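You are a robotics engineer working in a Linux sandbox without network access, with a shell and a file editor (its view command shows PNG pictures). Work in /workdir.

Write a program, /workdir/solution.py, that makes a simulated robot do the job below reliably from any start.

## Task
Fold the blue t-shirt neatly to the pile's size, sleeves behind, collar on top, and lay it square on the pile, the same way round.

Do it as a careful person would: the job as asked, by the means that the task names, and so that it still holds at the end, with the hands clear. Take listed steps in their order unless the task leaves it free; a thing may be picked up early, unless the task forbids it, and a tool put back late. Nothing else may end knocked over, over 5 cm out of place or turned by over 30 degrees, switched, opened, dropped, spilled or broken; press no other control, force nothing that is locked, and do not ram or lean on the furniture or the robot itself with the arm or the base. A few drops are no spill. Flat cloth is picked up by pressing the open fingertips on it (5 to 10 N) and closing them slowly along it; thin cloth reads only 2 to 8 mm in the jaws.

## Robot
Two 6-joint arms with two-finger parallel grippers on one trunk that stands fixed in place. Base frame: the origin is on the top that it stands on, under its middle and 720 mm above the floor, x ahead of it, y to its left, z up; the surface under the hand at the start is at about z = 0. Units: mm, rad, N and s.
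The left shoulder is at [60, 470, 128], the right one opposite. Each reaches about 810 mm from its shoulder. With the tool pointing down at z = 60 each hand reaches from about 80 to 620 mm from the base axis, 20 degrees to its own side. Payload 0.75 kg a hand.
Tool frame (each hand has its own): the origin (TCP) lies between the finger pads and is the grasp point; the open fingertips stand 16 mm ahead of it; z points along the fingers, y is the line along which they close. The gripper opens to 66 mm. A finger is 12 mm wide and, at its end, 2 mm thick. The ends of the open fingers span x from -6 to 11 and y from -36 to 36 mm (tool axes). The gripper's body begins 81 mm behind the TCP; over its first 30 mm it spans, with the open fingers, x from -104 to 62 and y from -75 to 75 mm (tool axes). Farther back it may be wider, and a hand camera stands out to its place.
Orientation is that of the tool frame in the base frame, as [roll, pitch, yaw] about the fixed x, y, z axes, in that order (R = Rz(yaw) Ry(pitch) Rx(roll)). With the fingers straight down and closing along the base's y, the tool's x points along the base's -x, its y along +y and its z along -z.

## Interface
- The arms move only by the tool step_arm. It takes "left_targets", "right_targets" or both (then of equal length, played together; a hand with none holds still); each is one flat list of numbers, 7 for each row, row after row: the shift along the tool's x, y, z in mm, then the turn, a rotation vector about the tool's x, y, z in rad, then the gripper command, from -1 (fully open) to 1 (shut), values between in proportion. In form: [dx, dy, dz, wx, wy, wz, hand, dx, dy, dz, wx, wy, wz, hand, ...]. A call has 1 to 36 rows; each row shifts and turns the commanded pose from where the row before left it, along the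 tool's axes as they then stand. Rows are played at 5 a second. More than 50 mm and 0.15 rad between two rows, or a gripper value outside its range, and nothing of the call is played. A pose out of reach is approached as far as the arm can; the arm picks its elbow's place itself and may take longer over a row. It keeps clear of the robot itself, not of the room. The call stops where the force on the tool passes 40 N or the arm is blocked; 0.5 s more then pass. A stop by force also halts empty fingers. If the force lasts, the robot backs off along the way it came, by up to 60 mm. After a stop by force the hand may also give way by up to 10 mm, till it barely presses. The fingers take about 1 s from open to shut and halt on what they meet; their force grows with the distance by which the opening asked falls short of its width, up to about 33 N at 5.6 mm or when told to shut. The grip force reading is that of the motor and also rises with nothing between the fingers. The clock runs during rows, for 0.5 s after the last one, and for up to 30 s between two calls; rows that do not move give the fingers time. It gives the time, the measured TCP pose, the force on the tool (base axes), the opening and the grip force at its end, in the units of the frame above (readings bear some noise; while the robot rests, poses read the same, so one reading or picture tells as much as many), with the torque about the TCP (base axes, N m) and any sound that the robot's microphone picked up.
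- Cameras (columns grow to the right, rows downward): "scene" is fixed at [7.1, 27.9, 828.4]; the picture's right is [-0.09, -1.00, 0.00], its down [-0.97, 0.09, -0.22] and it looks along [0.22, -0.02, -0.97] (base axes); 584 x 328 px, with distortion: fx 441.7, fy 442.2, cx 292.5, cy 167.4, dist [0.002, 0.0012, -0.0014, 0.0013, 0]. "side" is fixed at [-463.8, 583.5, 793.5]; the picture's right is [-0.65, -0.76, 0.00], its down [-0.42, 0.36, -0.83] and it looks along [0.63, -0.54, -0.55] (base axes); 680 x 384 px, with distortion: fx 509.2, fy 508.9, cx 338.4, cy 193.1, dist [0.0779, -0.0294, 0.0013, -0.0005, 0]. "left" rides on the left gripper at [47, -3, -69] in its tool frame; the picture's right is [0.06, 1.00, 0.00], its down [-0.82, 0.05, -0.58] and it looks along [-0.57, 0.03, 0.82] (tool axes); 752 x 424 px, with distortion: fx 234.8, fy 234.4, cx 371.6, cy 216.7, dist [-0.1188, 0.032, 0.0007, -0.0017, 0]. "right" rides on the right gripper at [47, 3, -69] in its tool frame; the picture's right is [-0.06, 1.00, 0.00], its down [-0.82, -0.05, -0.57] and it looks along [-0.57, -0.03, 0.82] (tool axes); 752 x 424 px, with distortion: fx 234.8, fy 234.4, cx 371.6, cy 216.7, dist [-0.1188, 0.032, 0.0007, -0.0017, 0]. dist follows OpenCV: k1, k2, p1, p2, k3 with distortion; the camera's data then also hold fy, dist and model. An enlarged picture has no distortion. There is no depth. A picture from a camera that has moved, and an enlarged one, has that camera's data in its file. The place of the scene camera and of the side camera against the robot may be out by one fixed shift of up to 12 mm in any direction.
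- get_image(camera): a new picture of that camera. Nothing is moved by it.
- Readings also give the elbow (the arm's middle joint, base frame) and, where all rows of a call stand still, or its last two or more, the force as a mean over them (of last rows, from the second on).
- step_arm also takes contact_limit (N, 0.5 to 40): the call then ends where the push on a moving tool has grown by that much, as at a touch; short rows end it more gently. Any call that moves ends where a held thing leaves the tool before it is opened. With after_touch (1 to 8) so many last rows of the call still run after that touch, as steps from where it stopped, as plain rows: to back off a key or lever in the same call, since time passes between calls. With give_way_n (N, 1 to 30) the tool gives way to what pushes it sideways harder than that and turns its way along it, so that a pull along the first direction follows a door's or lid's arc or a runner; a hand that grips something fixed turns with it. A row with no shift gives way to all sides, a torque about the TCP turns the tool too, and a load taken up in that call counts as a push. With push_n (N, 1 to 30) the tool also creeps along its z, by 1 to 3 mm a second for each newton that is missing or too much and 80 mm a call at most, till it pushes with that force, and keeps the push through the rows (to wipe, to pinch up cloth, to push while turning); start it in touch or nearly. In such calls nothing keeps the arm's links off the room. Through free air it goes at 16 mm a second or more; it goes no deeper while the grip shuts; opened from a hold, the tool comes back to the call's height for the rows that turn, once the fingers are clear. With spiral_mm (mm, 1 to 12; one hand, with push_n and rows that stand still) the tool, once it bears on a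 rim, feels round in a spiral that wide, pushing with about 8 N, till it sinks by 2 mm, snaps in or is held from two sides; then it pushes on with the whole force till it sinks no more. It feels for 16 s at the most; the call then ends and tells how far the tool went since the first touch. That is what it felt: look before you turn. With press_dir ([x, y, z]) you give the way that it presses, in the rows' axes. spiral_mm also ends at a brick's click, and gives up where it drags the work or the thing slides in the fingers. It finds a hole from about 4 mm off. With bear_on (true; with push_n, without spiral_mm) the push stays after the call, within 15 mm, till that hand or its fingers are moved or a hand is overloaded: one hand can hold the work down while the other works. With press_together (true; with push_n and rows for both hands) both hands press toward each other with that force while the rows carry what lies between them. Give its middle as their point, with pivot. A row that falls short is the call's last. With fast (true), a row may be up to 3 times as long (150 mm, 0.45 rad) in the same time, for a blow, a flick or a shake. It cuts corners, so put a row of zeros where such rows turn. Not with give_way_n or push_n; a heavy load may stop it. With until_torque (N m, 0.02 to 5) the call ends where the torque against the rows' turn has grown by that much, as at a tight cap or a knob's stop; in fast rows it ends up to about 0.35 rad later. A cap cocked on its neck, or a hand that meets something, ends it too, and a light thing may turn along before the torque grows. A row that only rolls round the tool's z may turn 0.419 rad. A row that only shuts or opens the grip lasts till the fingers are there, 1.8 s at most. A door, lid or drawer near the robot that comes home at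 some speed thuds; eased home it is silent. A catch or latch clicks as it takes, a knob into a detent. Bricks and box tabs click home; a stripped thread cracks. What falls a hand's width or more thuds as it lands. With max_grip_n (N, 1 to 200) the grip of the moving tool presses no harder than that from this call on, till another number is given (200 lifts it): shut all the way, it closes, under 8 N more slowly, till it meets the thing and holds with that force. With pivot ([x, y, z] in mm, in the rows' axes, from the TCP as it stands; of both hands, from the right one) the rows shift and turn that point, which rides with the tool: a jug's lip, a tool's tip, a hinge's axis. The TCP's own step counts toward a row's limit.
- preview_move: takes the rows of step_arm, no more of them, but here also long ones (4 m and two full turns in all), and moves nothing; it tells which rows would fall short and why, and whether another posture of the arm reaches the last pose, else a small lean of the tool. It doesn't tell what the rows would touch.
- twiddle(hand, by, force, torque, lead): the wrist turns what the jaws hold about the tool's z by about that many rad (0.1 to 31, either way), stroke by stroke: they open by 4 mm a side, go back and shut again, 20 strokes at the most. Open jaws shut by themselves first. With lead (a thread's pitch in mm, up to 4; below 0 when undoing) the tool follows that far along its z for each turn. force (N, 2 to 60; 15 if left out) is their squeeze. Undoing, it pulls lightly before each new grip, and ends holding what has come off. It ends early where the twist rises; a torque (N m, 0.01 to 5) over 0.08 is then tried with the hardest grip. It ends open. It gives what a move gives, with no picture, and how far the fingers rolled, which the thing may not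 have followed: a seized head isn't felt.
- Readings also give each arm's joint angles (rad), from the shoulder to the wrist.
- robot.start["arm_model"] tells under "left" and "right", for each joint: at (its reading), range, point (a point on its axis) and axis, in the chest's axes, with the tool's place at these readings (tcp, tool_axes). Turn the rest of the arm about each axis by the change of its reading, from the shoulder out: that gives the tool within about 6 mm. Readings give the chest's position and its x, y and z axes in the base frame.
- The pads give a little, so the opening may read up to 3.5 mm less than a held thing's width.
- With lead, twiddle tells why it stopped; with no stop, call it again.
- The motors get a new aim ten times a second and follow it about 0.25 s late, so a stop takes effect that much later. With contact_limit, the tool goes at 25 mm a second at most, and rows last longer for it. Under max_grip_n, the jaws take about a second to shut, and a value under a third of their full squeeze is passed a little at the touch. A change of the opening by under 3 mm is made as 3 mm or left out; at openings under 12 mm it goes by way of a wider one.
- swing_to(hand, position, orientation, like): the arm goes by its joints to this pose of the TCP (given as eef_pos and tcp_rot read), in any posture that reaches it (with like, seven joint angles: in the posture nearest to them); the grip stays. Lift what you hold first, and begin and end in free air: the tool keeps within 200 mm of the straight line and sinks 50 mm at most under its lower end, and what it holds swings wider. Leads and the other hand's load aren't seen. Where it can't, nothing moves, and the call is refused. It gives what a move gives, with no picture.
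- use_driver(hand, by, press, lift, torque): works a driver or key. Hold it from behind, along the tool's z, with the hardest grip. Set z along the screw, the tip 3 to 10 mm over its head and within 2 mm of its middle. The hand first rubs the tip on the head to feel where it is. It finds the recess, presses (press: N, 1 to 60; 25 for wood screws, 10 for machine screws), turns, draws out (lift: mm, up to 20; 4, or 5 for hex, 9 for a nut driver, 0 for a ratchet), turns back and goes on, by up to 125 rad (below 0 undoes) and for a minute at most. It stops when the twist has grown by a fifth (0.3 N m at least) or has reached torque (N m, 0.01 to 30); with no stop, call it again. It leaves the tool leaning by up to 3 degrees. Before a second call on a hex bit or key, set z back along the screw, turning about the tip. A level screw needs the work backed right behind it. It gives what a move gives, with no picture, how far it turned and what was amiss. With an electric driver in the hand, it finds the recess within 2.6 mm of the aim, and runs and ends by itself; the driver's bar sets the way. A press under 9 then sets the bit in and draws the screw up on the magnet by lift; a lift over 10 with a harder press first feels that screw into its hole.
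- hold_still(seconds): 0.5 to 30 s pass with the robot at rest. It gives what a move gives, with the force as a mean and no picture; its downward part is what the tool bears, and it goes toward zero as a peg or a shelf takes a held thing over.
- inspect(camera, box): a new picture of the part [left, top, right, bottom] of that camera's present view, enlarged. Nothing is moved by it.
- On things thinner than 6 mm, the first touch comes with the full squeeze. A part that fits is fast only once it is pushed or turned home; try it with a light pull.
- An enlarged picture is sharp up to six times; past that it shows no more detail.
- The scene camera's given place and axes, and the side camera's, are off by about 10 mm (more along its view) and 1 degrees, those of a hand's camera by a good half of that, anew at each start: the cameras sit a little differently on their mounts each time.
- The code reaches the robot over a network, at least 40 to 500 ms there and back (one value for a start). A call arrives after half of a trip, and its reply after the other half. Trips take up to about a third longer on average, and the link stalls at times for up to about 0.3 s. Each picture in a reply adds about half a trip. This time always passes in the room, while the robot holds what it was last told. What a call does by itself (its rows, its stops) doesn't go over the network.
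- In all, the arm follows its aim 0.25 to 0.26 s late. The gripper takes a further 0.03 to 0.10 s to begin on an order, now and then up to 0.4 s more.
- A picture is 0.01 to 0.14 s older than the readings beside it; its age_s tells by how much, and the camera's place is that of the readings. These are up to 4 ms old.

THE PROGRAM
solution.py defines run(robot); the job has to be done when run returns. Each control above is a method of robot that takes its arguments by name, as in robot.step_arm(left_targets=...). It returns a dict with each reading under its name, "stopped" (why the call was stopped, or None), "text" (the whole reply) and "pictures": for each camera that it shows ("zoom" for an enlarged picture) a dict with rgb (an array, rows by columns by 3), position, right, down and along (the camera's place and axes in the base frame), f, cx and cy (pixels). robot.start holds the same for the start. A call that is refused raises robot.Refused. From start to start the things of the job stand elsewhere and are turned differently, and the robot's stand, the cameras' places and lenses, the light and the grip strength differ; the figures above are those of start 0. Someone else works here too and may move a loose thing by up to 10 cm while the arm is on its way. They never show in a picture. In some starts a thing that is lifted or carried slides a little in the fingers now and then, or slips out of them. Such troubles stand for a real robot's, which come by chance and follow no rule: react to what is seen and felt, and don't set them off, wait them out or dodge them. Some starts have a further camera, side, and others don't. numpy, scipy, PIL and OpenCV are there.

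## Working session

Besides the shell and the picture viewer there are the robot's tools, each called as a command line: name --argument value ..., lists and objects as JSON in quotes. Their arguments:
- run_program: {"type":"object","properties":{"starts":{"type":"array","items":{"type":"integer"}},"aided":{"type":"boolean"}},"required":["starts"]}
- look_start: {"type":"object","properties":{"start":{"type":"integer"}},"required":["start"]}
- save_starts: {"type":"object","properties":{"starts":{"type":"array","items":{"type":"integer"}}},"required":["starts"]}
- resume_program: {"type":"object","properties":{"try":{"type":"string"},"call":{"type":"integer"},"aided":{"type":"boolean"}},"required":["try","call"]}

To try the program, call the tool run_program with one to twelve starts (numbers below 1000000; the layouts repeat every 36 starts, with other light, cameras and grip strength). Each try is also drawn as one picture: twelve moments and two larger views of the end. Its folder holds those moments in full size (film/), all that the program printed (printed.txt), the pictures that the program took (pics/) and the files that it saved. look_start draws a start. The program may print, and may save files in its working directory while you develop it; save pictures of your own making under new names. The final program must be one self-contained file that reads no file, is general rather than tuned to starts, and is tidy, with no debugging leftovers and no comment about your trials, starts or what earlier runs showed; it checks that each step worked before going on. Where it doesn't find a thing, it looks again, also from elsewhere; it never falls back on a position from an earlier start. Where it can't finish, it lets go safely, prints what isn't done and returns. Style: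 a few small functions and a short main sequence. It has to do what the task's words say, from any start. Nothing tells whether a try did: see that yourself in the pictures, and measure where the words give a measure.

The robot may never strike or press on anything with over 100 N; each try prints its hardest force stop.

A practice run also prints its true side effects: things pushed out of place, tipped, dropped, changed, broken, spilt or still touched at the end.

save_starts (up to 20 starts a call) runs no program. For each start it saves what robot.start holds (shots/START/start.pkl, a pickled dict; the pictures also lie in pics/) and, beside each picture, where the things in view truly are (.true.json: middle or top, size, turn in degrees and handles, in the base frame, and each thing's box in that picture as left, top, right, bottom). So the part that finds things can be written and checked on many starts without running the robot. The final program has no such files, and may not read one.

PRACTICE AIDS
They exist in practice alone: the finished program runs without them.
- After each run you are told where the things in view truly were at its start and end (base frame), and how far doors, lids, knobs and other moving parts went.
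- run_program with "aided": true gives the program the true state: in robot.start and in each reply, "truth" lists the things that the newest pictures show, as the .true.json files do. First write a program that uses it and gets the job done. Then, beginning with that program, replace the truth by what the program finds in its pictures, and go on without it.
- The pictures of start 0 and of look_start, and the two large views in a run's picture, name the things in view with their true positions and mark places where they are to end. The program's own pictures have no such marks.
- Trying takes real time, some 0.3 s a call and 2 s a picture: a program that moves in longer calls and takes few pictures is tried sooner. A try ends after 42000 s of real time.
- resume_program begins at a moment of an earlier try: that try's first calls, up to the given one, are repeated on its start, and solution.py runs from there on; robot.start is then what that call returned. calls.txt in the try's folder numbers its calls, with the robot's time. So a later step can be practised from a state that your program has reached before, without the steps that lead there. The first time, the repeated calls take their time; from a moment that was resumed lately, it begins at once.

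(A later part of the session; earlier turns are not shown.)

```bash
cd /workdir; sed -n 1,420p solution.py
```

```text
"""Fold the crumpled blue t-shirt and lay it on the pile.

The shirt is lifted by its cuffs and spread, taken again at the hem and at a shoulder, laid down
to and fro so that both sides and sleeves fold behind, picked up across its middle and laid doubled
on the pile. Lengths are in mm and angles in rad, in the base frame unless a Frame is named.
"""
from collections import namedtuple
from contextlib import suppress

import cv2
import numpy as np
from scipy.ndimage import binary_dilation, binary_erosion, binary_fill_holes
from scipy.optimize import least_squares
from scipy.spatial.transform import Rotation

HANDS = ("left", "right")
SIDE = {"left": 1, "right": -1}
ARM_ROOT = {hand: np.array([60.0, 470 * SIDE[hand], 128]) for hand in HANDS}
REACH, TO_TIPS = 782, 12
OPEN, SHUT, KEEP = 66, 0, np.nan

# The spread shirt: u across from its middle, v from the collar down to the hem.
HALF_SHIRT = [(0, 8), (30, 6), (53, 0), (140, 43), (247, 100), (199, 180), (157, 171), (157, 422)]
SHIRT = HALF_SHIRT + [(-u, v) for u, v in HALF_SHIRT[::-1]]
STRIP_WIDTH, STRIP_LENGTH, FOLDED_LENGTH = 172, 422, 229

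# The crumpled shirt from above: u runs from the cuff at one end to the cuff at the other.
HEAP = [(238, 22), (208, 51), (195, 46), (148, 56), (112, 73), (85, 61), (61, 70), (38, 52), (37, 13),
        (25, 5), (5, 4), (-6, -18), (8, -29), (11, -38), (-7, -83), (17, -107), (44, -97), (61, -103),
        (133, -69), (161, -84), (189, -60), (196, -46), (249, -22)]

# A place to pinch: its point on an outline, the way that the hand faces there, the hand's lean and opening,
# how far (mm, rad) it may be from a guess, its height, and the parts of the outline (middle, half size)
# by which it is found at first and at last. The collar's two corners keep the shoulder from sliding along its seam.
Grip = namedtuple("Grip", "name outline point facing lean jaws doubt z parts")
COLLAR = (0, 8), (90, 40)
CUFFS = (Grip("the first cuff", HEAP, (8, -14), (1, 0), 0.3, 50, (110, 0.15), 18, [((8, -14), (90, 100))]),
         Grip("the second cuff", HEAP, (230, -10), (-1, 0), 0.3, 44, (110, 0.15), 8, [((230, -10), (90, 100))]))
HEM = Grip("the hem", SHIRT, (96, 401), (0, -1), 0.25, 60, (75, 0.6), 5, [((130, 415), (85, 60))])
SHOULDER = Grip("the shoulder", SHIRT, (89, 36), (0, 1), 0.2, 46, (36, 0.2), 6, [((62, 8), (80, 50)), COLLAR])

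# The rim of the pile's top (u, v from its middle toward the collar, z); its print is a hole in the outline.
HALF_RIM = [(0, 95, 30), (19, 96, 31), (37, 100, 32), (52, 104, 31), (64, 94, 33), (79, 89, 33), (90, 82, 33),
            (89, 44, 37), (87, 0, 39), (85, -55, 38), (83, -92, 36), (77, -104, 33), (54, -108, 33), (0, -112, 32)]
RIM = np.array(HALF_RIM + [(-u, v, z) for u, v, z in HALF_RIM[-2::-1]], float)
HALF_PILE = [corner[:2] for corner in HALF_RIM] + [(0, -69), (21, -60), (30, -39), (21, -18), (0, -9)]
PILE = HALF_PILE + [(-u, v) for u, v in HALF_PILE[::-1]]
PILE_SIZE, RIM_LEVEL, PILE_TOP = (189, 224), 35, 42

# Views of the pile for the hand beside it and for the other: distance, slant outward and sideways, turn of the hand.
NEAR_VIEWS = [(340, 0, 0, 0), (200, 0, 0.2, -1.8), (200, -0.15, 0, 0), (200, 0, -0.25, 1.8), (340, 0, -0.2, 1.8)]
FAR_VIEWS = [(340, 0.65, -0.3, -1.8), (340, 0.9, 0, 0), (200, 0.9, -0.3, 0), (200, 0.65, 0, 1.5), (340, 0.6, 0, 1.8)]

# By how much each joint and two tilts of the tool are usually misread.
USUAL_OFFSETS = np.radians([0.9, 0.25, 0.3, 2.3, 2.3, 2.5, 0.5, 0.5])


class Trouble(Exception):
    """A step has not worked and the job cannot go on."""


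# ---------------------------------------------------------------- geometry

def unit(angle):
    return np.array([np.cos(angle), np.sin(angle)])


def heading(vector):
    return np.arctan2(vector[1], vector[0])


def left_of(vector):
    return np.array([-vector[1], vector[0]])


def wrap(angle, around=0.0, period=2 * np.pi):
    return around + (angle - around + period / 2) % period - period / 2


class Frame:
    """Axes on the table with v along angle; u lies to its right, or to its left if flip is -1."""

    def __init__(self, origin, angle, flip=1):
        self.origin, self.angle, self.flip = np.array(origin, float), angle, flip
        self.v = unit(angle)
        self.u = -flip * left_of(self.v)

    def at(self, points):
        return self.origin + np.asarray(points, float) @ [self.u, self.v]

    def inside(self, xy):
        return (np.asarray(xy) - self.origin) @ np.transpose([self.u, self.v])

    def pinned(self, point, xy, turn=0.0):
        """This frame turned and shifted so that its own point comes to lie at xy."""
        angle = self.angle + turn
        return Frame(xy - Frame((0, 0), angle, self.flip).at(point), angle, self.flip)


# ---------------------------------------------------------------- arms

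def aim(xy=(KEEP, KEEP), z=KEEP, yaw=KEEP, lean=(KEEP, KEEP), jaws=KEEP):
    """A goal for one hand. It faces along yaw, closes across that, and its fingers tilt toward lean."""
    return np.array([*xy, z, yaw, *lean, jaws], float)


def tilt(lean):
    return Rotation.from_rotvec(np.asarray(lean) @ [[0, -1, 0], [1, 0, 0]])


def orientation(lean, yaw):
    return tilt(lean) * Rotation.from_euler("yz", [np.pi, yaw])


def posture(hand, wrists):
    """For each place of the wrist: the upper arm's angle from upright and the forearm's direction."""
    arm = wrists - ARM_ROOT[hand]
    length, level = np.linalg.norm(arm, axis=1), np.linalg.norm(arm[:, :2], axis=1)
    slope, bend = np.arctan2(level, arm[:, 2]), np.arccos(np.minimum(length / 606, 1))
    return slope - bend, np.c_[arm[:, :2] * (np.sin(slope + bend) / level)[:, None], np.cos(slope + bend)]


def joints(hand, position, rotation):
    """Points and axes of the arm's six joints at a tool pose, and of two tilts of the tool itself."""
    root, (tool_x, tool_y, fingers) = ARM_ROOT[hand], rotation.apply(np.eye(3))
    wrist, tips = position - 200 * fingers, position + 16 * fingers
    forearm = posture(hand, wrist[None])[1][0]
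    across = (*left_of(unit(heading(wrist - root))), 0)
    axes = np.array([(0, 0, 1), across, across, forearm, np.cross(forearm, fingers), fingers, tool_x, tool_y])
    points = np.array([root, root, wrist - 300 * forearm, wrist, wrist, wrist, tips, tips])
    return points, axes / np.linalg.norm(axes, axis=1)[:, None]


def joint_angles(hand, position, rotation):
    """The angles of the joints that carry weight, in the order of joints()."""
    fingers = rotation.apply([0, 0, 1])
    wrist = position - 200 * fingers
    (upper_arm,), (forearm,) = posture(hand, wrist[None])
    elbow, pitch = np.arccos(forearm[2]) - upper_arm, np.arccos(forearm @ fingers)
    return np.array([heading(wrist - ARM_ROOT[hand]), upper_arm, elbow, 0, pitch, 0, 0, 0])


def trailing(angles):
    """How far each joint trails its command, going back and forth; the shoulder's way back is against the load."""
    reach = np.sin(angles[1]) + np.sin(angles[1] + angles[2])
    return np.radians([[-0.1, -0.1 - 0.42 * reach ** 2, -0.7, 0, -0.4, 0, 0, 0], [0.1, 0.5, 0.3, 0, 0.2, 0, 0, 0]])


def displaced(hand, pose, offsets):
    """The tool pose that results when the joints are turned by small offsets."""
    (position, rotation), (points, axes) = pose, joints(hand, *pose)
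    turns = axes * offsets[:, None]
    return position + np.cross(turns, position - points).sum(0), Rotation.from_rotvec(turns.sum(0)) * rotation


def from_pole(points):
    """The distance from the axis of the camera pole, which leans back between the arms."""
    return np.hypot(points[..., 0] + np.interp(points[..., 2], [55, 425], [0, 117]), points[..., 1])


def strain(hand, goal, leans):
    """How far each lean is from what the arm can do at a goal without meeting its own stand.
    A straight wrist, at which the arm may stall, counts a little too."""
    root = ARM_ROOT[hand]
    wrist, body, bulge = (goal[:3] + tilt(leans).apply((*ahead * unit(goal[3]), up))
                          for ahead, up in ((0, 200), (24, 69), (37, 56)))
    (upper_arm, forearm), fingers = posture(hand, wrist), (goal[:3] - wrist) / 200
    straightness = (forearm * fingers).sum(1)
    excess = [np.linalg.norm(wrist - root, axis=1) - 594,
              300 * (upper_arm - 1.39),
              200 * (np.cos(2.08) - straightness),
              10 * (0.27 + fingers[:, 2] - forearm[:, 2] * straightness),
              45 - ((wrist - root)[:, :2] * (1, -SIDE[hand])).max(1),
              175 - np.linalg.norm(bulge - (*root[:2], 61), axis=1),
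              130 - from_pole(body),
              93 - from_pole(wrist - forearm * np.arange(0, 200, 40)[:, None, None]).min(0)]
    return np.maximum(excess, 0).sum(0)


def nearest_lean(hand, goal):
    """The goal's lean, or the nearest one that the arm can take; the fingers go level only if they must."""
    lean = goal[4:6]
    if strain(hand, goal, lean[None])[0] > 0:
        for spacing in (0.1, 0.01):
            leans = lean + spacing * np.mgrid[-16:17, -16:17].reshape(2, -1).T
            change, flat = np.linalg.norm(leans - goal[4:6], axis=1), np.linalg.norm(leans, axis=1) - 1.3
            lean = leans[np.argmin(strain(hand, goal, leans) + change + 4 * np.maximum(flat, 0))]
    return lean


def into_reach(hand, xy, z):
    """The least level shift that brings a place within the hand's reach."""
    back, above = ARM_ROOT[hand][:2] - xy, max(z - ARM_ROOT[hand][2], 112)
    return back * max(0, 1 - np.sqrt(REACH ** 2 - above ** 2) / np.linalg.norm(back))


def tool_pose(hand, goal):
    return goal[:3], orientation(nearest_lean(hand, goal), goal[3])


def levelled(hand, goal):
    """The goal turned so that the hand faces the way it has to lean, which keeps both fingertips level."""
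    lean = nearest_lean(hand, goal)
    return aim(goal[:2], goal[2], heading(lean), lean, goal[6])


def jaw_command(opening):
    return float(np.clip(1 - 2 * opening / OPEN, -1, 1))


class Arms:
    """Moves the hands through goals. Readings and commands differ from the real poses by the joints' offsets."""

    def __init__(self, robot):
        self.robot, self.readings = robot, robot.start
        self.goal, self.sent, self.angles, self.lead = {}, {}, {}, {}
        self.offsets, self.mounts = dict.fromkeys(HANDS, np.zeros(8)), dict.fromkeys(HANDS, np.zeros(3))
        self.greys = dict.fromkeys(HANDS, 0)
        for hand in HANDS:
            self.take_measured(hand, self.opening(hand))

    def read_pose(self, hand):
        return np.array(self.readings[hand + "_eef_pos"]), Rotation.from_euler("xyz", self.readings[hand + "_tcp_rot"])

    def pose(self, hand):
        return displaced(hand, self.read_pose(hand), self.offsets[hand])

    def opening(self, hand):
        return self.readings[hand + "_gripper_width"]

    def holds(self, hand):
        return 1 < self.opening(hand) < 15

    def take_measured(self, hand, jaws):
        self.sent[hand], (position, rotation) = self.read_pose(hand), self.pose(hand)
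        self.angles[hand], self.lead[hand] = joint_angles(hand, position, rotation), np.zeros(8)
        fingers = rotation.apply([0, 0, 1])
        lean = unit(heading(fingers)) * np.arccos(np.clip(-fingers[2], -1, 1))
        yaw = heading((tilt(lean).inv() * rotation).apply([-1, 0, 0]))
        self.goal[hand] = aim(position[:2], position[2], wrap(yaw, heading(position - ARM_ROOT[hand])), lean, jaws)

    def command(self, hand, goal):
        """The pose to send for a goal: it allows for the offsets and leads each joint the way that it moves."""
        pose = tool_pose(hand, goal)
        angles = joint_angles(hand, *pose)
        self.lead[hand] = np.clip(self.lead[hand] + 4 * wrap(angles - self.angles[hand]), *trailing(angles))
        self.angles[hand] = angles
        return displaced(hand, pose, self.lead[hand] - self.offsets[hand])

    def true_up(self, hand):
        """Make the next move good what the hand has sagged; in height alone if the cloth may be pulling at it."""
        position, rotation = displaced(hand, self.read_pose(hand), self.lead[hand])
        if self.goal[hand][6] == SHUT:
            position[:2], rotation = self.sent[hand][0][:2], self.sent[hand][1]
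        self.sent[hand] = position, rotation

    def true_up_together(self):
        """Make the next move good what both hands have trailed, except along the cloth that they hold between them."""
        gaps = {hand: displaced(hand, self.read_pose(hand), self.lead[hand])[0] - self.sent[hand][0] for hand in HANDS}
        between = self.sent["left"][0] - self.sent["right"][0]
        pull = between * (between @ (gaps["left"] - gaps["right"])) / (2 * between @ between)
        for hand in HANDS:
            self.sent[hand] = self.sent[hand][0] + gaps[hand] - SIDE[hand] * pull, self.sent[hand][1]

    def plan(self, leg, hands, step):
        """Rows that lead the hands to the goals of one leg, each with the pose where it ends."""
        start = dict(self.goal)
        for hand in set(hands) & set(leg):
            goal = self.goal[hand] = np.where(np.isnan(leg[hand]), start[hand], leg[hand])
            goal[:2] += into_reach(hand, goal[:2], goal[2])
            goal[3] = wrap(goal[3], heading(goal[:2] - ARM_ROOT[hand][:2]))
        ways = {hand: self.goal[hand] - start[hand] for hand in hands}
        count = max(max(np.linalg.norm(way[:3]) / leg.get("step", step), np.linalg.norm(way[3:6]) / 0.13)
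                    for way in ways.values())
        for share in np.linspace(0, 1, max(int(np.ceil(count)), leg.get("rows", 1)) + 1)[1:]:
            poses = {hand: self.command(hand, start[hand] + ways[hand] * share) for hand in hands}
            steps = {hand: (position - self.sent[hand][0], (self.sent[hand][1].inv() * rotation).as_rotvec())
                     for hand, (position, rotation) in poses.items()}
            parts = 1 + int(max(max(np.linalg.norm(shift) / 49.5, np.linalg.norm(turn) / 0.149)
                                for shift, turn in steps.values()))
            for _ in range(parts):
                row = {}
                for hand, (shift, turn) in steps.items():
                    position, rotation = self.sent[hand]
                    row[hand] = [*rotation.inv().apply(shift / parts), *turn / parts, jaw_command(self.goal[hand][6])]
                    self.sent[hand] = position + shift / parts, rotation * Rotation.from_rotvec(turn / parts)
                yield row, dict(self.sent)

    def move(self, *legs, step=45, **options):
        """Play legs like {hand: aim(...)}; a leg may also name its "step" in mm or its least number of "rows"."""
        hands = [hand for hand in HANDS if any(hand in leg for leg in legs)]
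        rows = [row for leg in legs for row in self.plan(leg, hands, step)]
        for first in range(0, len(rows), 36):
            batch = rows[first:first + 36]
            targets = {hand + "_targets": [float(x) for row, _ in batch for x in row[hand]] for hand in hands}
            self.readings = self.robot.step_arm(**targets, **options)
            short = max(np.linalg.norm(self.read_pose(hand)[0] - batch[-1][1][hand][0]) for hand in hands) > 55
            if self.readings["stopped"] or short:
                for hand in hands:
                    self.take_measured(hand, self.goal[hand][6])
                raise Trouble(self.readings["stopped"] or "an arm fell short of its goal")
        for hand in hands:
            self.true_up(hand)

    def open_jaws(self, openings):
        """Settle, then open the fingers in a row of their own, which lasts till they are there."""
        self.move({hand: aim() for hand in openings})
        self.readings = self.robot.step_arm(**{hand + "_targets": [0.0] * 6 + [jaw_command(jaws)]
                                               for hand, jaws in openings.items()})
        for hand, jaws in openings.items():
            self.goal[hand][6] = jaws
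            self.true_up(hand)

    def rise(self, hands, z):
        low = [hand for hand in hands if self.goal[hand][2] < z]
        if low:
            self.move({hand: aim(z=z) for hand in low})

    def park(self, hands=HANDS):
        self.rise(hands, 170)
        self.move({hand: aim((215, 370 * SIDE[hand]), 320, -SIDE[hand] * np.pi / 2, (0, -0.22 * SIDE[hand]), OPEN)
                   for hand in hands})

    def let_go(self, hands, away=(0, 0)):
        """Open a little, so that the fingers do not spread the cloth, and draw them out of it."""
        goals = {hand: self.goal[hand] for hand in hands}
        self.open_jaws(dict.fromkeys(hands, 30))
        self.move(dict({hand: aim(goal[:2] + away, goal[2] + 45) for hand, goal in goals.items()}, step=25),
                  {hand: aim(z=max(130, goal[2] + 60)) for hand, goal in goals.items()})

    def put_down(self):
        holding = [hand for hand in HANDS if self.goal[hand][6] == SHUT]
        if holding:
            with suppress(Trouble):
                self.move({hand: aim(z=min(self.goal[hand][2], 90)) for hand in holding}, step=30)
            self.let_go(holding)

    def press_and_shut(self, hands, force):
        """Press the open fingertips down and shut them, a second time if the squeeze has stayed weak."""
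        down = np.mean([self.pose(hand)[1].inv().apply([0, 0, -1]) for hand in hands], 0)
        self.move(dict({hand: aim() for hand in hands}, rows=7), {hand: aim(jaws=SHUT) for hand in hands},
                  push_n=force, press_dir=(down / np.linalg.norm(down)).tolist(), max_grip_n=25)
        for hand in hands:
            self.goal[hand][2] = self.pose(hand)[0][2]
        weak = [hand for hand in hands if self.readings[hand + "_grip_force"] < 15]
        if weak:
            self.move(dict({hand: aim() for hand in weak}, rows=2), max_grip_n=18)

    def pinch(self, goals, what, thickness=1, force=7, farther=3):
        """Pinch up the cloth under the goals. A grip thinner than thickness is spread out again and tried harder."""
        goals = {hand: levelled(hand, goal) for hand, goal in goals.items()}
        for attempt in range(4):
            self.move(dict(goals, rows=3), step=25)
            self.move({hand: aim(goal[:2] + unit(goal[3]) * farther * attempt) for hand, goal in goals.items()},
                      {hand: aim(z=23) for hand in goals}, step=10)
            self.press_and_shut(goals, force + 2 * attempt)
            goals = {hand: goal for hand, goal in goals.items()
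                     if not self.holds(hand) or (self.opening(hand) < thickness and attempt < 2)}
            if not goals:
                return
            self.open_jaws({hand: goal[6] for hand, goal in goals.items()})
        raise Trouble("the fingers got no hold of " + what)

    def carry(self, *legs, step=45):
        """Move, and check that every hand that held the shirt still does."""
        holding = [hand for hand in HANDS if self.goal[hand][6] == SHUT]
        self.move(*legs, step=step)
        if not all(self.holds(hand) for hand in holding):
            raise Trouble("the shirt slipped out of the fingers")


# ---------------------------------------------------------------- seeing

def project(camera, points):
    rays = np.asarray(points, float) - camera["position"]
    depth = np.maximum(rays @ camera["along"], 1e-3)
    x, y = rays @ camera["right"] / depth, rays @ camera["down"] / depth
    k1, k2, p1, p2 = camera["dist"][:4]
    r2 = np.minimum(x * x + y * y, 9)
    gain = 1 + k1 * r2 + k2 * r2 * r2
    return np.stack([camera["f"] * (x * gain + 2 * p1 * x * y + p2 * (r2 + 2 * x * x)) + camera["cx"],
                     camera["fy"] * (y * gain + p1 * (r2 + 2 * y * y) + 2 * p2 * x * y) + camera["cy"]], -1)


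def blue(view):
    """+1 on the shirt and -1 off it, with the table as the measure of grey. Glare goes with what it blends into."""
    r, g, b = np.log(view.rgb + 12).transpose(2, 0, 1)
    b, g, white = b - r, g - r, view.rgb.min(2)
    glare = white > 0.8 * np.percentile(white, 99.9)
    table = (np.abs(b + 0.12) < 0.24) & (np.abs(g - 0.42 * b) < 0.08) & (white > 50) & ~glare
    if table.any():
        b, g = b - np.percentile(b[table], 35), g - np.percentile(g[table], 35)
    shirt = binary_erosion((b > 0.33) & (g > 0.12) & (b > g), iterations=2)
    other = ~binary_fill_holes(binary_dilation(glare | ((b > 0.22) & (g > 0.06) & (b > g))))
    return np.where(cv2.watershed(np.uint8(view.rgb), np.int32(shirt + 2 * other)) == 1, 1, -1)


def blue_or_glare(view):
    return np.where(view.rgb[..., 2] > 0.95 * view.rgb.max(), 1, blue(view))


def pale(view):
    """Up to +1 where it is lighter and greener than round about, like the pile's top, and down to -1."""
    rgb = cv2.blur(view.rgb, (3, 3))
    light = np.log((rgb.min(2) + 20) / (265 - rgb.min(2))) + rgb @ np.float32([-1, 2, -1]) / 50
    around = np.ones([int(56 * view.camera["f"] / (view.camera["position"][2] - view.z)) | 1] * 2)
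    high = cv2.dilate(np.where(view.clear, light, -9), around)
    low = cv2.erode(np.where(view.clear, light, 9), around)
    return np.clip(2 * (2 * light - high - low) / (np.abs(high - low) + 0.5), -1, 1)


def fingertips(pose, opening):
    return pose[0] + pose[1].apply([(6, side * opening / 2, 16) for side in (-1, 1)])


def mount_error(camera, pose, grey, known):
    """How far a hand's camera sits from its given place, judged by where the dark open fingertips stand in grey,
    the sum of its pictures. While that is unclear, the known value remains."""
    tips, found = fingertips(pose, OPEN), []
    for side, tip in zip((-1, 1), project(camera, tips)):
```

```bash
cd /workdir; sed -n 420,870p solution.py
```

```text
    for side, tip in zip((-1, 1), project(camera, tips)):
        wedge = np.ones((61, 61), np.float32)
        cv2.fillPoly(wedge, [np.array([(0, 0), (60, 21), (60, 70), (14, 70), (-3, 22)]) * (side, 1) + (30, 20)], 0)
        around = cv2.getRectSubPix(grey, (141, 141), (tip[0], tip[1] + 10))
        _, score, _, at = cv2.minMaxLoc(cv2.matchTemplate(around, wedge, cv2.TM_CCOEFF_NORMED))
        if score < 0.7:
            return known
        found.append(tip + at - 40)
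    best = least_squares(lambda shift: (project(camera, tips - pose[1].apply(shift)) - found).ravel(), np.zeros(3))
    return best.x if np.abs(best.fun).max() < 4 else known


class View:
    """A new picture, read on a level plane: +1 on the colour sought, -1 off it, 0 where it does not tell."""

    def __init__(self, arms, name, colour, z):
        self.name, self.z = name, z
        self.camera = self.picture = arms.robot.get_image(camera=name)["pictures"][name]
        self.rgb = cv2.GaussianBlur(self.picture["rgb"].astype(np.float32), (0, 0), 0.8)
        self.clear = np.ones(self.rgb.shape[:2], np.uint8)
        if name in HANDS:
            self.read_pose = arms.read_pose(name)
            if arms.opening(name) > OPEN - 2:
                arms.greys[name] += self.rgb.mean(2)
                arms.mounts[name] = mount_error(self.picture, self.read_pose, arms.greys[name], arms.mounts[name])
            self.place_camera(arms)
            finger = np.array([(-16, -16), (10, -12), (330, 30), (450, 30), (450, 330), (60, 330), (-18, 25)])
            for side, tip in zip((-1, 1), project(self.camera, fingertips(arms.pose(name), arms.opening(name)))):
                cv2.fillPoly(self.clear, [np.int32(tip + finger * (side, 1))], 0)
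        self.evidence = np.float32(colour(self) * self.clear)

    def place_camera(self, arms):
        """Allow for what is known by now of the joints' offsets and of the camera's mount."""
        position, rotation = displaced(self.name, self.read_pose, arms.offsets[self.name])
        turn = rotation * self.read_pose[1].inv()
        axes = {axis: turn.apply(self.picture[axis]) for axis in ("right", "down", "along")}
        from_tool = turn.apply(self.picture["position"] - self.read_pose[0]) + rotation.apply(arms.mounts[self.name])
        self.camera = dict(self.picture, position=position + from_tool, **axes)

    def __call__(self, xy):
        pixels = project(self.camera, np.concatenate([xy, np.full_like(xy[..., :1], self.z)], -1))
        return cv2.remap(self.evidence, pixels.astype(np.float32), None, cv2.INTER_LINEAR)


def square(half, cell):
    line = np.arange(-int(half / cell), int(half / cell) + 1) * float(cell)
    return np.stack(np.meshgrid(line, line), -1)


def fit(view, outline, frame, spot, size, reach, span, cell=2):
    """Shift frame by up to reach and turn it by up to span till the outline, within size of its
    point spot, suits the view best. Gives that frame and the share of the outline that agrees."""
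    grid = square(max(size), cell)
    inside = np.zeros(grid.shape[:2], np.uint8)
    cv2.fillPoly(inside, [np.int32(((np.array(outline) - spot) / cell + len(grid) // 2) * 16)], 1, shift=4)
    depth = cell * (cv2.distanceTransform(inside, cv2.DIST_L2, 5) - cv2.distanceTransform(1 - inside, cv2.DIST_L2, 5))
    window = np.clip(3 - 3 * np.linalg.norm(grid / size, axis=2), 0, 1)
    weights = np.float32(np.sign(depth) * np.exp(-(np.clip(depth, -99, 99) / 22) ** 2) * window)
    best, search = (frame, -1), square(max(size) + reach, cell) + spot
    for turn in np.linspace(-span, span, 2 * int(span / 0.045) + 1):
        tried = frame.pinned(spot, frame.at(spot), turn)
        scores = cv2.matchTemplate(view(tried.at(search)), weights, cv2.TM_CCORR) / np.abs(weights).sum()
        _, score, _, at = cv2.minMaxLoc(scores)
        if score > best[1]:
            best = tried.pinned(spot, tried.at(spot + (np.array(at) - len(scores) // 2) * cell)), score
    return best


def edge(view, start, way, reach=150):
    """The distance from start along way at which the colour ends."""
    distances = np.arange(0.0, reach)
    band = start + distances[:, None, None] * way + np.arange(-12, 13, 3)[:, None] * left_of(way)
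    return distances[np.argmax(np.cumsum(view(band).mean(1)))]


def home_in(arms, hand, grip, frame):
    """Bring a hand down over a grip, fitting its outline anew on the way; gives the goal for the pinch.
    If the outline is lost, the hand starts again from higher up and searches more widely."""
    first, last = grip.parts[0], grip.parts[-1]
    for highest, first_doubt in ((150, grip.doubt), (240, np.add(grip.doubt, (60, 0.3)))):
        arms.rise([hand], highest)
        for z, part, doubt in ((highest, first, first_doubt), (105, first, (26, 0.15)), (62, last, (22, 0))):
            facing = frame.at(grip.facing) - frame.origin
            arms.move({hand: aim(frame.at(first[0]), z, heading(facing), facing * grip.lean, OPEN)})
            seen, score = fit(View(arms, hand, blue, grip.z), grip.outline, frame, *part, *doubt)
            if score < 0.4:
                break
            frame = seen
        else:
            return aim(frame.at(grip.point), 45, heading(facing), facing * grip.lean, grip.jaws)
    raise Trouble(grip.name + " was not found")


def look_down(arms, hand, point, along, colour, z, height):
    """The view of a point on the level z from a hand that faces along or against the given way."""
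    facing = unit(wrap(heading(along), heading(point - ARM_ROOT[hand][:2]), np.pi))
    arms.rise([hand], z + 75)
    arms.move({hand: aim(point + (32 - 0.21 * height) * facing, max(z + height, arms.goal[hand][2]),
                         heading(facing), (0, 0), OPEN)}, {hand: aim(z=z + height)})
    return View(arms, hand, colour, z)


def middle_across(arms, hand, point, along, height=60):
    """The middle of the folded shirt beside point, its width there and the view."""
    view = look_down(arms, hand, point, along, blue, 8, height)
    left, right = (edge(view, point, side * left_of(along)) for side in (1, -1))
    return point + left_of(along) * (left - right) / 2, left + right, view


def find_end(arms, hand, tip, out):
    """The middle of the folded shirt's end that points along out."""
    for height in (140, 75):
        middle, _, view = middle_across(arms, hand, tip - 35 * out, out, height)
        tip = middle + out * (edge(view, middle - 30 * out, out) - 30)
    return tip


def find_heap(arms):
    """The crumpled shirt's frame, as the first camera that sees it well has it."""
    for name in ("scene", *HANDS):
        view = View(arms, name, blue, 12)
        heap, score = fit(view, HEAP, Frame((100, 0), np.pi / 2), (120, -15), (190, 150), 300, np.pi, 4)
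        if score > 0.5:
            return heap
    raise Trouble("the crumpled shirt was not found")


def fit_pile(view, frame, reach, span):
    return fit(view, PILE, frame, (0, 0), (170, 190), reach, span, 4)


def look_at_pile(arms, hand, pile, distance, outward, sideways, turn, colour=pale, z=RIM_LEVEL):
    """Aim a hand's camera at the pile and give its view."""
    out = unit(heading(pile.origin - ARM_ROOT[hand][:2]))
    yaw = heading(out) + turn * SIDE[hand]
    lean = outward * out + sideways * SIDE[hand] * left_of(out) - 0.19 * unit(yaw)
    tcp = (*pile.origin, RIM_LEVEL) - orientation(lean, yaw).apply((47 - 0.19 * distance, 0, 0.98 * distance - 69))
    arms.move({hand: aim(tcp[:2], tcp[2], yaw, lean, OPEN)})
    return View(arms, hand, colour, z)


def near_and_far(pile):
    return HANDS if pile.origin[1] > 0 else HANDS[::-1]


def rim_equations(view, seen, pile):
    """For each clear bit of the rim: its factors for the arm's offsets and the pile's x, y and turn, and its gap."""
    bits = [(a + (b - a) * share, left_of(unit(heading(b - a)))) for a, b in zip(RIM, RIM[1:])
            for share in np.linspace(0, 1, 2 * int(np.linalg.norm(b - a) / 12) + 1)[1::2]]
    (rim, outward), steps = map(np.array, zip(*bits)), np.arange(-12, 12.1, 0.5)
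    sums = np.cumsum(view(seen.at(rim[:, None, :2] + outward[:, None] * (steps[:, None] - 0.25))), 1)
    found = np.c_[seen.at(rim[:, :2] + outward * steps[sums.argmax(1), None]), [view.z] * len(rim)]
    rim, outward = np.c_[pile.at(rim[:, :2]), rim[:, 2]], outward @ [pile.u, pile.v]
    rays = found - view.camera["position"]
    normals = np.c_[outward, -(rays[:, :2] * outward).sum(1) / rays[:, 2]]
    shifts = [np.cross(axis, found - point) for point, axis in zip(*joints(view.name, *view.read_pose))]
    shifts += [(-1, 0, 0), (0, -1, 0), np.cross(rim - (*pile.origin, 0), (0, 0, 1)), rim - found]
    clear = (sums.max(1) - np.maximum(sums[:, -1], 0) > 6) & (normals[:, 2] > 0)
    return np.transpose([(normals * shift).sum(1) for shift in shifts])[clear]


def adjust(arms, pile, fits):
    """Alter the joints' offsets and the pile's place so that the fits of all views agree, outliers apart."""
    rows = []
    for view, seen in fits:
        own = rim_equations(view, seen, pile)
        rows.append(np.c_[own[:, :8] * (view.name == "left"), own[:, :8] * (view.name == "right"), own[:, 8:]])
    factors, gaps = np.vstack(rows)[:, :-1], np.vstack(rows)[:, -1]
    stiffness = np.diag((4 / np.r_[USUAL_OFFSETS, USUAL_OFFSETS, 100, 100, 1]) ** 2)
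    pull, weights = stiffness @ np.r_[arms.offsets["left"], arms.offsets["right"], 0, 0, 0], 1
    for _ in range(10):
        change = np.linalg.solve(factors.T * weights @ factors + stiffness, factors.T * weights @ gaps - pull)
        weights = 1 / (1 + ((gaps - factors @ change) / 2.5) ** 2)
    arms.offsets = {"left": arms.offsets["left"] + change[:8], "right": arms.offsets["right"] + change[8:16]}
    return Frame(pile.origin + change[16:18], pile.angle + change[18])


def reconcile(arms, views, pile):
    """The pile's place by all views, which also settle which end is the collar."""
    pile = max(pile, Frame(pile.origin, pile.angle + np.pi),
               key=lambda frame: sum(fit_pile(view, frame, 90, 0.25)[1] for view in views))
    for doubt in ((90, 0.25), (30, 0.1), (8, 0)):
        fits = [(view, *fit_pile(view, pile, *doubt)) for view in views]
        pile = adjust(arms, pile, [(view, seen) for view, seen, score in fits if score > 0.2])
        for view in views:
            view.place_camera(arms)
    return pile


def survey(arms, pile):
    """Look at the pile from many postures of both arms; this gives its place and the offsets of their joints."""
    views = []
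    for hand, plan in zip(near_and_far(pile), (NEAR_VIEWS, FAR_VIEWS)):
        views += [look_at_pile(arms, hand, pile, *how) for how in plan]
        arms.park([hand])
    return reconcile(arms, views, pile)


def pile_guesses(arms):
    """Likely places of the pile as the parked hands and the scene camera see them, the best first."""
    fits = [fit_pile(View(arms, name, pale, RIM_LEVEL), Frame((200, 230 * side), 0), 140, np.pi)
            for hand, side in SIDE.items() for name in (hand, "scene")]
    return [frame for frame, _ in sorted(fits, key=lambda found: -found[1])]


def find_pile(arms):
    """The pile's frame, with v toward its collar."""
    for guess in pile_guesses(arms):
        hand = near_and_far(guess)[0]
        pile, score = fit_pile(look_at_pile(arms, hand, guess, *NEAR_VIEWS[0]), guess, 120, np.pi)
        if score > 0.33:
            return survey(arms, pile)
        arms.park([hand])
    raise Trouble("the pile was not found")


def check_pile(arms, pile):
    """The pile's place, found anew if it has been moved."""
    hand = near_and_far(pile)[0]
    seen, score = fit_pile(look_at_pile(arms, hand, pile, *NEAR_VIEWS[0]), pile, 120, 0.5)
    arms.park([hand])
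    stayed = score > 0.25 and np.abs(pile.inside(seen.at(RIM[:, :2])) - RIM[:, :2]).max() < 13
    return pile if stayed else find_pile(arms)


# ---------------------------------------------------------------- folding

def take(arms, frame, thickness=1, **grips):
    """Find and pinch the grips that are named for the hands, looking first where frame has them.
    If they do not agree with each other, the shirt has been moved in between and they are sought anew."""
    for _ in range(3):
        goals = {hand: home_in(arms, hand, grip, frame) for hand, grip in grips.items()}
        shifts = [goals[hand][:2] - frame.at(grip.point) for hand, grip in grips.items()]
        if np.linalg.norm(shifts[-1] - shifts[0]) < 45:
            break
        frame = Frame(frame.origin + shifts[-1], frame.angle, frame.flip)
    arms.pinch(goals, " and ".join(grip.name for grip in grips.values()), thickness)


def spread(arms, way):
    """Let the shirt hang by its cuffs and lay it face up with the hem toward x * way; the left hand lets go.
    Gives the frame in which the hem is to be expected."""
    x, y, early, last = (330, 95, (-48, -44), 175) if way > 0 else (160, 130, (40, 10), 140)

    def hold(back, half, z, lean, **pace):
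        return dict({hand: aim((x - way * back, y + side * half), z, -side * np.pi / 2, (0, -side * lean))
                     for hand, side in SIDE.items()}, **pace)

    arms.carry(dict({hand: aim(z=100) for hand in HANDS}, step=30), hold(way * (x - 270), 160, 280, 0.5),
               hold(way * (x - 270), 215, 420, 0.6))
    arms.carry(hold(early[0], 220, 415, 0.6), hold(early[1], 228, 365, 0.5, step=25), hold(0, 228, 320, 0.4, step=15))
    left_x = max(190, x - 225 * way)
    arms.carry(hold(90, 228, 260, 0.4),
               dict(left=aim((left_x, y + 228), last, lean=(0, -0.3)),
                    right=aim((max(135, x - 225 * way), y - 228), last)),
               dict(left=aim((left_x, y + 210), 150 if way > 0 else 70)))
    arms.let_go(["left"])
    arms.move(dict(left=aim((280, y + 170), 300, jaws=OPEN)))
    return Frame((0, 0), np.pi / 2 * (1 - way), way).pinned(HEM.point, (311, -40) if way > 0 else (174, 48))


def lay_collar(arms, way):
    """Hang the shirt by cuff and hem and lay its collar part flat; the right hand lets go. The cloth between the
    hands stays a little slack, or the collar would buckle. Gives the frame in which the shoulder is to be expected."""
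    y = -200 if way > 0 else 0
    if way > 0:
        path = [((-70, 182, 519), (-70, -90, 430)), ((-89, 171, 472), (-85, -112, 405), 25),
                ((-164, 164, 412), (-160, -120, 345), 20), ((0, 332, 142), (180, 120, 70), 35)]
    else:
        path = [((-70, 215, 530), (-70, -90, 430)), ((-165, 198, 480), (-160, -120, 405), 25),
                ((-140, 216, 365), (-130, -100, 290), 35), ((-20, 360, 150), (160, 105, 70), 35)]

    def hold(hem, cuff, step=45):
        return dict({hand: aim((282 + way * ahead, y + left), z, yaw, (0, 0)) for hand, (ahead, left, z), yaw
                     in zip(HANDS, (hem, cuff), (-np.pi / 2, np.pi / 2 * (1 + way)))}, step=step)

    arms.carry(dict(left=aim(z=100), right=aim(z=200), step=30),
               dict(left=aim((270 + 40 * way, y + 170), 400, -np.pi / 2 * (1 + way / 2), (0, -0.3)),
                    right=aim((270 - 40 * way, y - 70), 300, np.pi / 2 * (1 + way / 2), (0, 0.2))),
               hold(*path[0]), hold(*path[1]))
    arms.carry(hold(*path[2]), hold(*path[3]))
    arms.let_go(["right"])
    return Frame((0, 0), 1.6 + 0.25 * way, way).pinned(SHOULDER.point, (282 + 70 * way, y + 50 - 4 * way))


def free_place(pile, way):
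    """Where the long folded strip can lie clear of the pile, in reach of both hands."""
    angle, middle, shift = (1.47, (287, -85), (0, -1)) if way > 0 else (2.1, (290, 55), (0.3, 1))
    rim = pile.at(square(1, 0.2).reshape(-1, 2) * (95, 112))
    for distance in range(0, 200, 5):
        strip = Frame(middle + distance * np.array(shift), angle, way)
        if (np.abs(strip.inside(rim)) > (139, 223)).any(1).all():
            return strip.pinned((0, STRIP_LENGTH / 2), strip.origin)
    raise Trouble("there is no room beside the pile")


def landing_errors(arms, strip):
    """For each hand: how much farther along u than planned the first side's edge has come to lie."""
    planned = {"right": (63 - 5 * strip.flip, 112), "left": (-27 - 5 * strip.flip, 400)}
    return {hand: np.clip(edge(View(arms, hand, blue, 3), strip.at((u - 35, v)), strip.u, 70) - 35, -20, 20)
            for hand, (u, v) in planned.items()}


def fold_sides(arms, strip):
    """Hang the shirt by one side and lay it down to and fro, so that both sides come to lie under it.
    The way back follows where the first side has landed; if that is short, the strip is made narrower."""
    errors, narrower = dict.fromkeys(HANDS, 0), {"right": 5.5 + 3.5 * strip.flip, "left": 3 + 3 * strip.flip}

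    def hold(u, z, lean=0.0, **pace):
        """The wider pinch at the hem has used up more cloth, so that hand keeps nearer to where the cloth lands."""
        places = {"right": (u, SHOULDER.point[1] - 3, z), "left": (u - 14 * lean, HEM.point[1] + 7, z - 10 + 20 * lean)}
        goals, hanging = {}, min(z / 187, 1)
        for hand, (u, v, z) in places.items():
            facing, less = -strip.v * SIDE[hand], narrower[hand] - min(errors[hand], 0) / 2
            goals[hand] = aim(strip.at((u + 0.9 * errors[hand] - less * (1 - hanging), v)), z - less * hanging,
                              heading(facing), 0.15 * facing - lean * strip.u)
        return dict(goals, **pace)

    y = arms.goal["left"][1]
    arms.carry(dict(left=aim(z=200), right=aim(z=100), step=30),
               dict(left=aim((280, y - 12), 390, -np.pi / 2, (0, -0.2)),
                    right=aim((280, y - 382), 390, np.pi / 2, (0, 0.2))),
               hold(131, 369))
    arms.carry(hold(131, 369, rows=3), hold(27, 304), step=30)
    arms.carry(hold(-73, 226), hold(-104, 191), step=30)
    errors = landing_errors(arms, strip)
    arms.carry(hold(-107, 187), hold(-87, 177), hold(-50, 152, 0.1), hold(4, 120, 0.3), hold(44, 90, 0.5), step=25)
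    arms.carry(hold(77, 54, 0.5), hold(92, 26, 0.5, step=12), step=25)
    arms.let_go(HANDS, away=strip.u * 12)


def measure_strip(arms, strip):
    """The strip's frame, with its origin where it is to be doubled, and its width there."""
    collar = find_end(arms, "right", strip.at((0, 4)), -strip.v)
    arms.park(["right"])
    hem = find_end(arms, "left", strip.at((0, STRIP_LENGTH)), strip.v)
    if abs(np.linalg.norm(hem - collar) - STRIP_LENGTH) > 70:
        raise Trouble("the shirt does not lie flat with its sides folded")
    along = unit(heading(hem - collar))
    expected = collar + along * (FOLDED_LENGTH - 2)
    middle, width, _ = middle_across(arms, "left", expected, along)
    arms.park(["left"])
    if abs(width - STRIP_WIDTH) > 30:
        middle, width = expected, STRIP_WIDTH
    return Frame(middle, heading(-along)), width


def astride(frame, holds, v, z, lifted=0.0, jaws=KEEP, **pace):
    """Goals for both hands, facing each other across the v axis of frame and shifted together into reach.
    holds has the u of each hand's fingertips and its lean; the second hand leans more if it has to make room.
    As the strip is lifted (0 to 1), both lean farther inward, which keeps its sides from swinging open."""
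    goals, least = {}, 0
    for hand, (u, lean) in holds.items():
        inward = -np.sign(u) * frame.u
        goals[hand] = aim(frame.at((u, v)), z, heading(inward), inward * max(lean + 0.2 * lifted, least), jaws)
        taken = nearest_lean(hand, goals[hand])
        goals[hand][:3] += tilt(taken).apply((0, 0, TO_TIPS))
        least = 1.2 - taken @ inward
    shift = sum(into_reach(hand, goal[:2], goal[2]) for hand, goal in goals.items())
    for goal in goals.values():
        goal[:2] += shift
    return dict(goals, **pace)


def take_strip(arms, fold, width, way, near, far):
    """Pinch the strip where each side lies under it. The hand from the pile's side leans as little as lets it face
    squarely across. Gives the holds as they have come out, drawn a little apart."""
    half = 42.5 - 1.25 * way + np.clip(0.15 * (width - STRIP_WIDTH), -0.5, 2.5)
    for lean in (0.31, 0.37, 0.43, 0.49, 0.55):
        holds = {far: (-half, 0.89), near: (half, lean)}
        goals = astride(fold, holds, 0, 32, jaws=62)
        if abs(wrap(levelled(near, goals[near])[3] - goals[near][3])) < 0.1:
            break
    arms.move(astride(fold, holds, 0, 190), astride(fold, holds, 0, 70))
    arms.pinch(goals, "the strip", thickness=4.2, force=9, farther=-5)
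    for hand, (u, lean) in holds.items():
        position, rotation = arms.pose(hand)
        holds[hand] = fold.inside((position + rotation.apply((0, 0, TO_TIPS)))[:2])[0] + 3 * np.sign(u), lean
    return holds


def against_swing(pile, holds, high, way):
    """The pile's frame, turned about its folded end against the swing of the hanging collar end. That goes toward
    the side that was folded last, or away from the far hand if that has to lean more for the sake of its reach."""
    far, folded_end = near_and_far(pile)[1], (0, -FOLDED_LENGTH / 2)
    goal = astride(pile, holds, 118, high, 1)[far]
    more_lean = (nearest_lean(far, goal) - goal[4:6]) @ pile.u
    return pile.pinned(folded_end, pile.at(folded_end), np.interp(more_lean, (0, 0.25), (-0.03 * way, 0.045)))


def lay_on_pile(arms, fold, width, pile, way):
    """Lift the strip across its middle, so that it hangs doubled, and lay it down from the collar on."""
    holds, high = take_strip(arms, fold, width, way, *near_and_far(pile)), PILE_TOP + FOLDED_LENGTH + 14
    pile = against_swing(pile, holds, high, way)
    first, last, turn = fold.at((0, 110 if pile.v[0] > 0 else 0)), pile.at((0, 118)), wrap(pile.angle - fold.angle)
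    arms.carry(astride(fold, holds, 10, 82, step=25),
               *[astride(Frame(first + (last - first) * share, fold.angle + turn * share), holds, 0, high, share)
                 for share in np.linspace(0, 1, 5)], step=30)
    for v, z, lifted in ((117, 221, 1), (108, 204, 1), (80, 176, 1), (-20, 81, 0.6), (-77, 37, 0), (-94, 26, 0)):
        arms.true_up_together()
        arms.carry(astride(pile, holds, v, PILE_TOP + z, lifted, rows=3), step=25)
    arms.let_go(HANDS, away=-pile.v * 15)


def misfit(view, pile):
    """By how much the folded shirt's edges and size differ from the pile's, or its collar from its middle, at most."""
    gaps = []
    for way, size in zip((pile.u, pile.v), PILE_SIZE):
        starts = pile.origin + np.outer((-55, 0, 55), left_of(way))
        gaps.append([max(edge(view, start, side * way) for start in starts) - size / 2 for side in (-1, 1)])
    collar, _ = fit(view, SHIRT, Frame(pile.at((0, 116)), pile.angle + np.pi), COLLAR[0], (75, 30), 50, 0.15)
    off_middle = pile.inside(collar.origin)[0] - (gaps[0][1] - gaps[0][0]) / 2
    return np.abs([*np.ravel(gaps), *np.sum(gaps, 1), off_middle]).max()


def check_result(arms, pile):
    """Look at the folded shirt from above, a second time in case it is overexposed."""
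    arms.park()
    for colour in (blue, blue_or_glare):
        if misfit(look_at_pile(arms, near_and_far(pile)[0], pile, *NEAR_VIEWS[0], colour, PILE_TOP + 15), pile) <= 25:
            return
    raise Trouble("the shirt's size, edges or collar are more than 25 mm from where they belong")


def fold_shirt(arms):
    """The whole job. way is 1 where the shirt's hem is to be spread away from the robot, and -1 where toward it."""
    arms.park()
    pile = find_pile(arms)
    heap = find_heap(arms)
    way = -np.sign(heap.u[1])
    take(arms, heap, left=CUFFS[int(way < 0)], right=CUFFS[int(way > 0)])
    take(arms, spread(arms, way), thickness=2.65, left=HEM)
    take(arms, lay_collar(arms, way), right=SHOULDER)
    strip = free_place(pile, way)
    fold_sides(arms, strip)
    fold, width = measure_strip(arms, strip)
    pile = check_pile(arms, pile)
    lay_on_pile(arms, fold, width, pile, way)
    check_result(arms, pile)


def run(robot):
    arms = Arms(robot)
    try:
        fold_shirt(arms)
    except (Trouble, robot.Refused) as trouble:
        print("Not done:", trouble)
        with suppress(Trouble, robot.Refused):
            arms.put_down()
    with suppress(Trouble, robot.Refused):
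        arms.park()
```

```bash
cd /workdir; ls runs | tail -30; ls dev | tr '\n' ' '; cat dev/uv.py | head -80
```

```text
052_start437
052_start444
052_start448
052_start450
052_start473
053_start480
053_start481
053_start482
053_start483
053_start484
053_start485
053_start486
053_start487
053_start488
053_start489
053_start490
053_start491
054_start492
054_start493
054_start494
054_start495
054_start496
054_start497
054_start498
054_start499
054_start500
054_start501
054_start502
054_start503
055_start444
all.py av.py b1.py b2.py b3.py b4.py b5.py bu.py c1.py c2.py c3.py c4.py c5.py cf.py cm.py cmp.py core.py core_v1.py core_v10.py core_v11.py core_v12.py core_v13.py core_v14.py core_v15.py core_v16.py core_v17.py core_v18.py core_v19.py core_v2.py core_v20.py core_v3.py core_v4.py core_v5.py core_v6.py core_v7.py core_v8.py core_v9.py cs.py cv1.py dry.sh e10.py e11.py e12.py e2.py e3.py e4.py e5.py e6.py e7.py e8.py e9.py el.py endv.py er.py ex.py exa.py exb.py f1.py fake.py first.py fl.py fr.py fr2.py g1.py g2.py g3.py g4.py g5.py geo.py gh.py ghost.py grips.py gs.py gv.py gw.py h1.py h2.py hf.py hf2.py hf3.py hg.py hp.py hv.py j1.py k1.py k10.py k2.py k3.py k4.py k5.py k6.py k7.py k8.py k9.py kc.py kin.py lay.py ld.py le.py leans.py lg.py lib0.py lib1.py ls.py ls2.py lv.py lv43.py lw.py ly.py m1.py m2.py mk.py mo.py mo2.py mo3.py mo4.py mo5.py mo6.py mounts.pkl mp.py mv.py nk.py nl.py o1.py o2.py o3.py of.py off.py oldblue.py p1.py p13.py p14.py p15.py p16.py p17.py p18.py p19.py p20.py pk.py pm.py probe.py probe2.py pt.py pv.py q1.py q10.py q11.py q2.py q3.py q4.py q5.py q6.py q7.py q8.py q9.py r.sh r1.py real.py ref.pkl rg.py rg2.py rg3.py rg4.py rs.py rs2.py see.py seg.py sf.py sh.py sheet.py show.py shv.py shv2.py sl.py sp.py spy.py stv.py sv.py sw.py sw2.py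 sw3.py sw4.py sw5.py sw6.py sw7.py sz.py t1.py t2.py t3.py t4.py t5.py tb.py tn.py tops.py tp.py tv.py tz.py us.py uv.py wr.py wv.py x43.py x44.py yw.py # uv.py RUN : results of a pure unaided run, from the last overhead picture, in the pile frame seen just before
from off import *
import json, re, os
from PIL import Image
import functools
@functools.lru_cache(None)
def fingers(d,end):
    g=sum(cv2.imread(p).mean(2).astype(np.float32) for p in glob.glob(d+'/*_'+end)); clear=np.ones(g.shape,np.uint8)
    finger=np.array([(-16,-16),(10,-12),(330,30),(450,30),(450,330),(60,330),(-18,25)])
    for side,tip in zip((-1,1),(np.array((290.,180)),np.array((460.,180)))):
        wedge=np.ones((61,61),np.float32); cv2.fillPoly(wedge,[np.array([(0,0),(60,21),(60,70),(14,70),(-3,22)])*(side,1)+(30,20)],0)
        at=cv2.minMaxLoc(cv2.matchTemplate(cv2.getRectSubPix(g,(181,181),(tip[0],tip[1]+10)),wedge,cv2.TM_CCOEFF_NORMED))[3]
        cv2.fillPoly(clear,[np.int32(tip+at-60+finger*(side,1))],0)
    return clear
class PV(View):
    def __init__(s, path, colour, z):
        cam=json.load(open(path[:-4]+'.json')); cam={k:(np.array(v,float) if isinstance(v,list) else v) for k,v in cam.items()}
        cam['rgb']=np.array(Image.open(path).convert('RGB')); s.camera=s.picture=cam; s.z=z; s.name='x'
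        s.rgb=cv2.GaussianBlur(cam['rgb'].astype(np.float32),(0,0),.8); s.clear=np.ones(s.rgb.shape[:2],np.uint8)
        s.clear=fingers(os.path.dirname(path),path.split('_')[-1])
        s.evidence=np.float32(colour(s)*s.clear)
def result(d):
    P=sorted(glob.glob(d+'/pics/*.png')); last=P[-1]; hand=last.split('_')[-1][:-4]
    same=[p for p in P if p.endswith(hand+'.png')]; J=lambda p: json.load(open(p[:-4]+'.json'))
    n=int(os.path.basename(last)[:3])
    before=[p for p in same if int(os.path.basename(p)[:3])<n-8 and np.linalg.norm(np.subtract(J(p)['position'],J(last)['position']))<25]
    A=PV(before[-1],pale,RIM_LEVEL); c=A.camera; mid=true_pile(int(d.split('start')[-1])).origin
    F,score=fit_pile(A,true_pile(int(d.split('start')[-1])),70,.3); F,score=fit(A,PILE,F,(0,0),(170,190),10,.1,2)
    V=PV(last,blue,55)
    return A,V,F,score
if __name__=='__main__':
    ims=[];lab=[]
    for run in sys.argv[1].split(','):
      for d in sorted(glob.glob(f'/workdir/runs/{run}_*'),key=lambda d:int(d.split('start')[-1])):
        k=d.split('start')[-1]
        if len(sys.argv)>2 and k not in sys.argv[2].split(','): continue
        try: A,V,F,score=result(d)
        except Exception as e: print(k,'no result',repr(e)); continue
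        E=np.array([[edge(V,F.at((0,v)),s*F.u) for s in(-1,1)] for v in(-85,-40,0,40,60,78)])
        ends=[max(edge(V,F.at((u,0)),s*F.v) for u in(-55,0,55)) for s in(-1,1)]
        print(run,k.rjust(3),'AB'[int(F.v[0]<0)],'fit %.2f'%score,'widths',E.sum(1).astype(int),'extent',E.max(0).astype(int),int(E.max(0).sum()),'ends',np.int32(ends),int(sum(ends)),open(d+'/printed.txt').read().strip())
        im=rect(V.camera,F,55,160,.8); cv2.rectangle(im,(200-118,200-143),(200+118,200+143),(0,0,255),1); ims.append(im); lab.append(k)
    sheet(ims,4,'/workdir/view/a.png',lab,1)
```

```bash
cd /workdir; d=$(ls -d runs/053*484* | head -1); ls $d; tail -40 $d/calls.txt | cut -c1-260
```

```text
calls.txt
film
film.png
pics
printed.txt
solution.py
83 122.0 s step_arm
84 122.9 s step_arm
85 124.6 s step_arm
86 126.0 s step_arm
87 127.8 s step_arm
88 127.8 s get_image
89 129.1 s step_arm
90 129.2 s get_image
91 130.4 s step_arm
92 133.0 s step_arm
93 134.8 s step_arm
94 134.8 s get_image
95 136.1 s step_arm
96 136.1 s get_image
97 137.8 s step_arm
98 137.8 s get_image
99 139.3 s step_arm
100 141.3 s step_arm
101 143.1 s step_arm
102 143.1 s get_image
103 145.0 s step_arm
104 148.9 s step_arm
105 150.1 s step_arm
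106 151.4 s step_arm
107 155.6 s step_arm
108 161.7 s step_arm
109 162.8 s step_arm
110 164.2 s step_arm
111 165.5 s step_arm
112 167.4 s step_arm
113 168.6 s step_arm
114 169.7 s step_arm
115 170.5 s step_arm
116 172.5 s step_arm
117 173.7 s step_arm
118 174.5 s step_arm
119 177.7 s step_arm
120 179.4 s step_arm
121 179.5 s get_image
122 181.3 s step_arm
```

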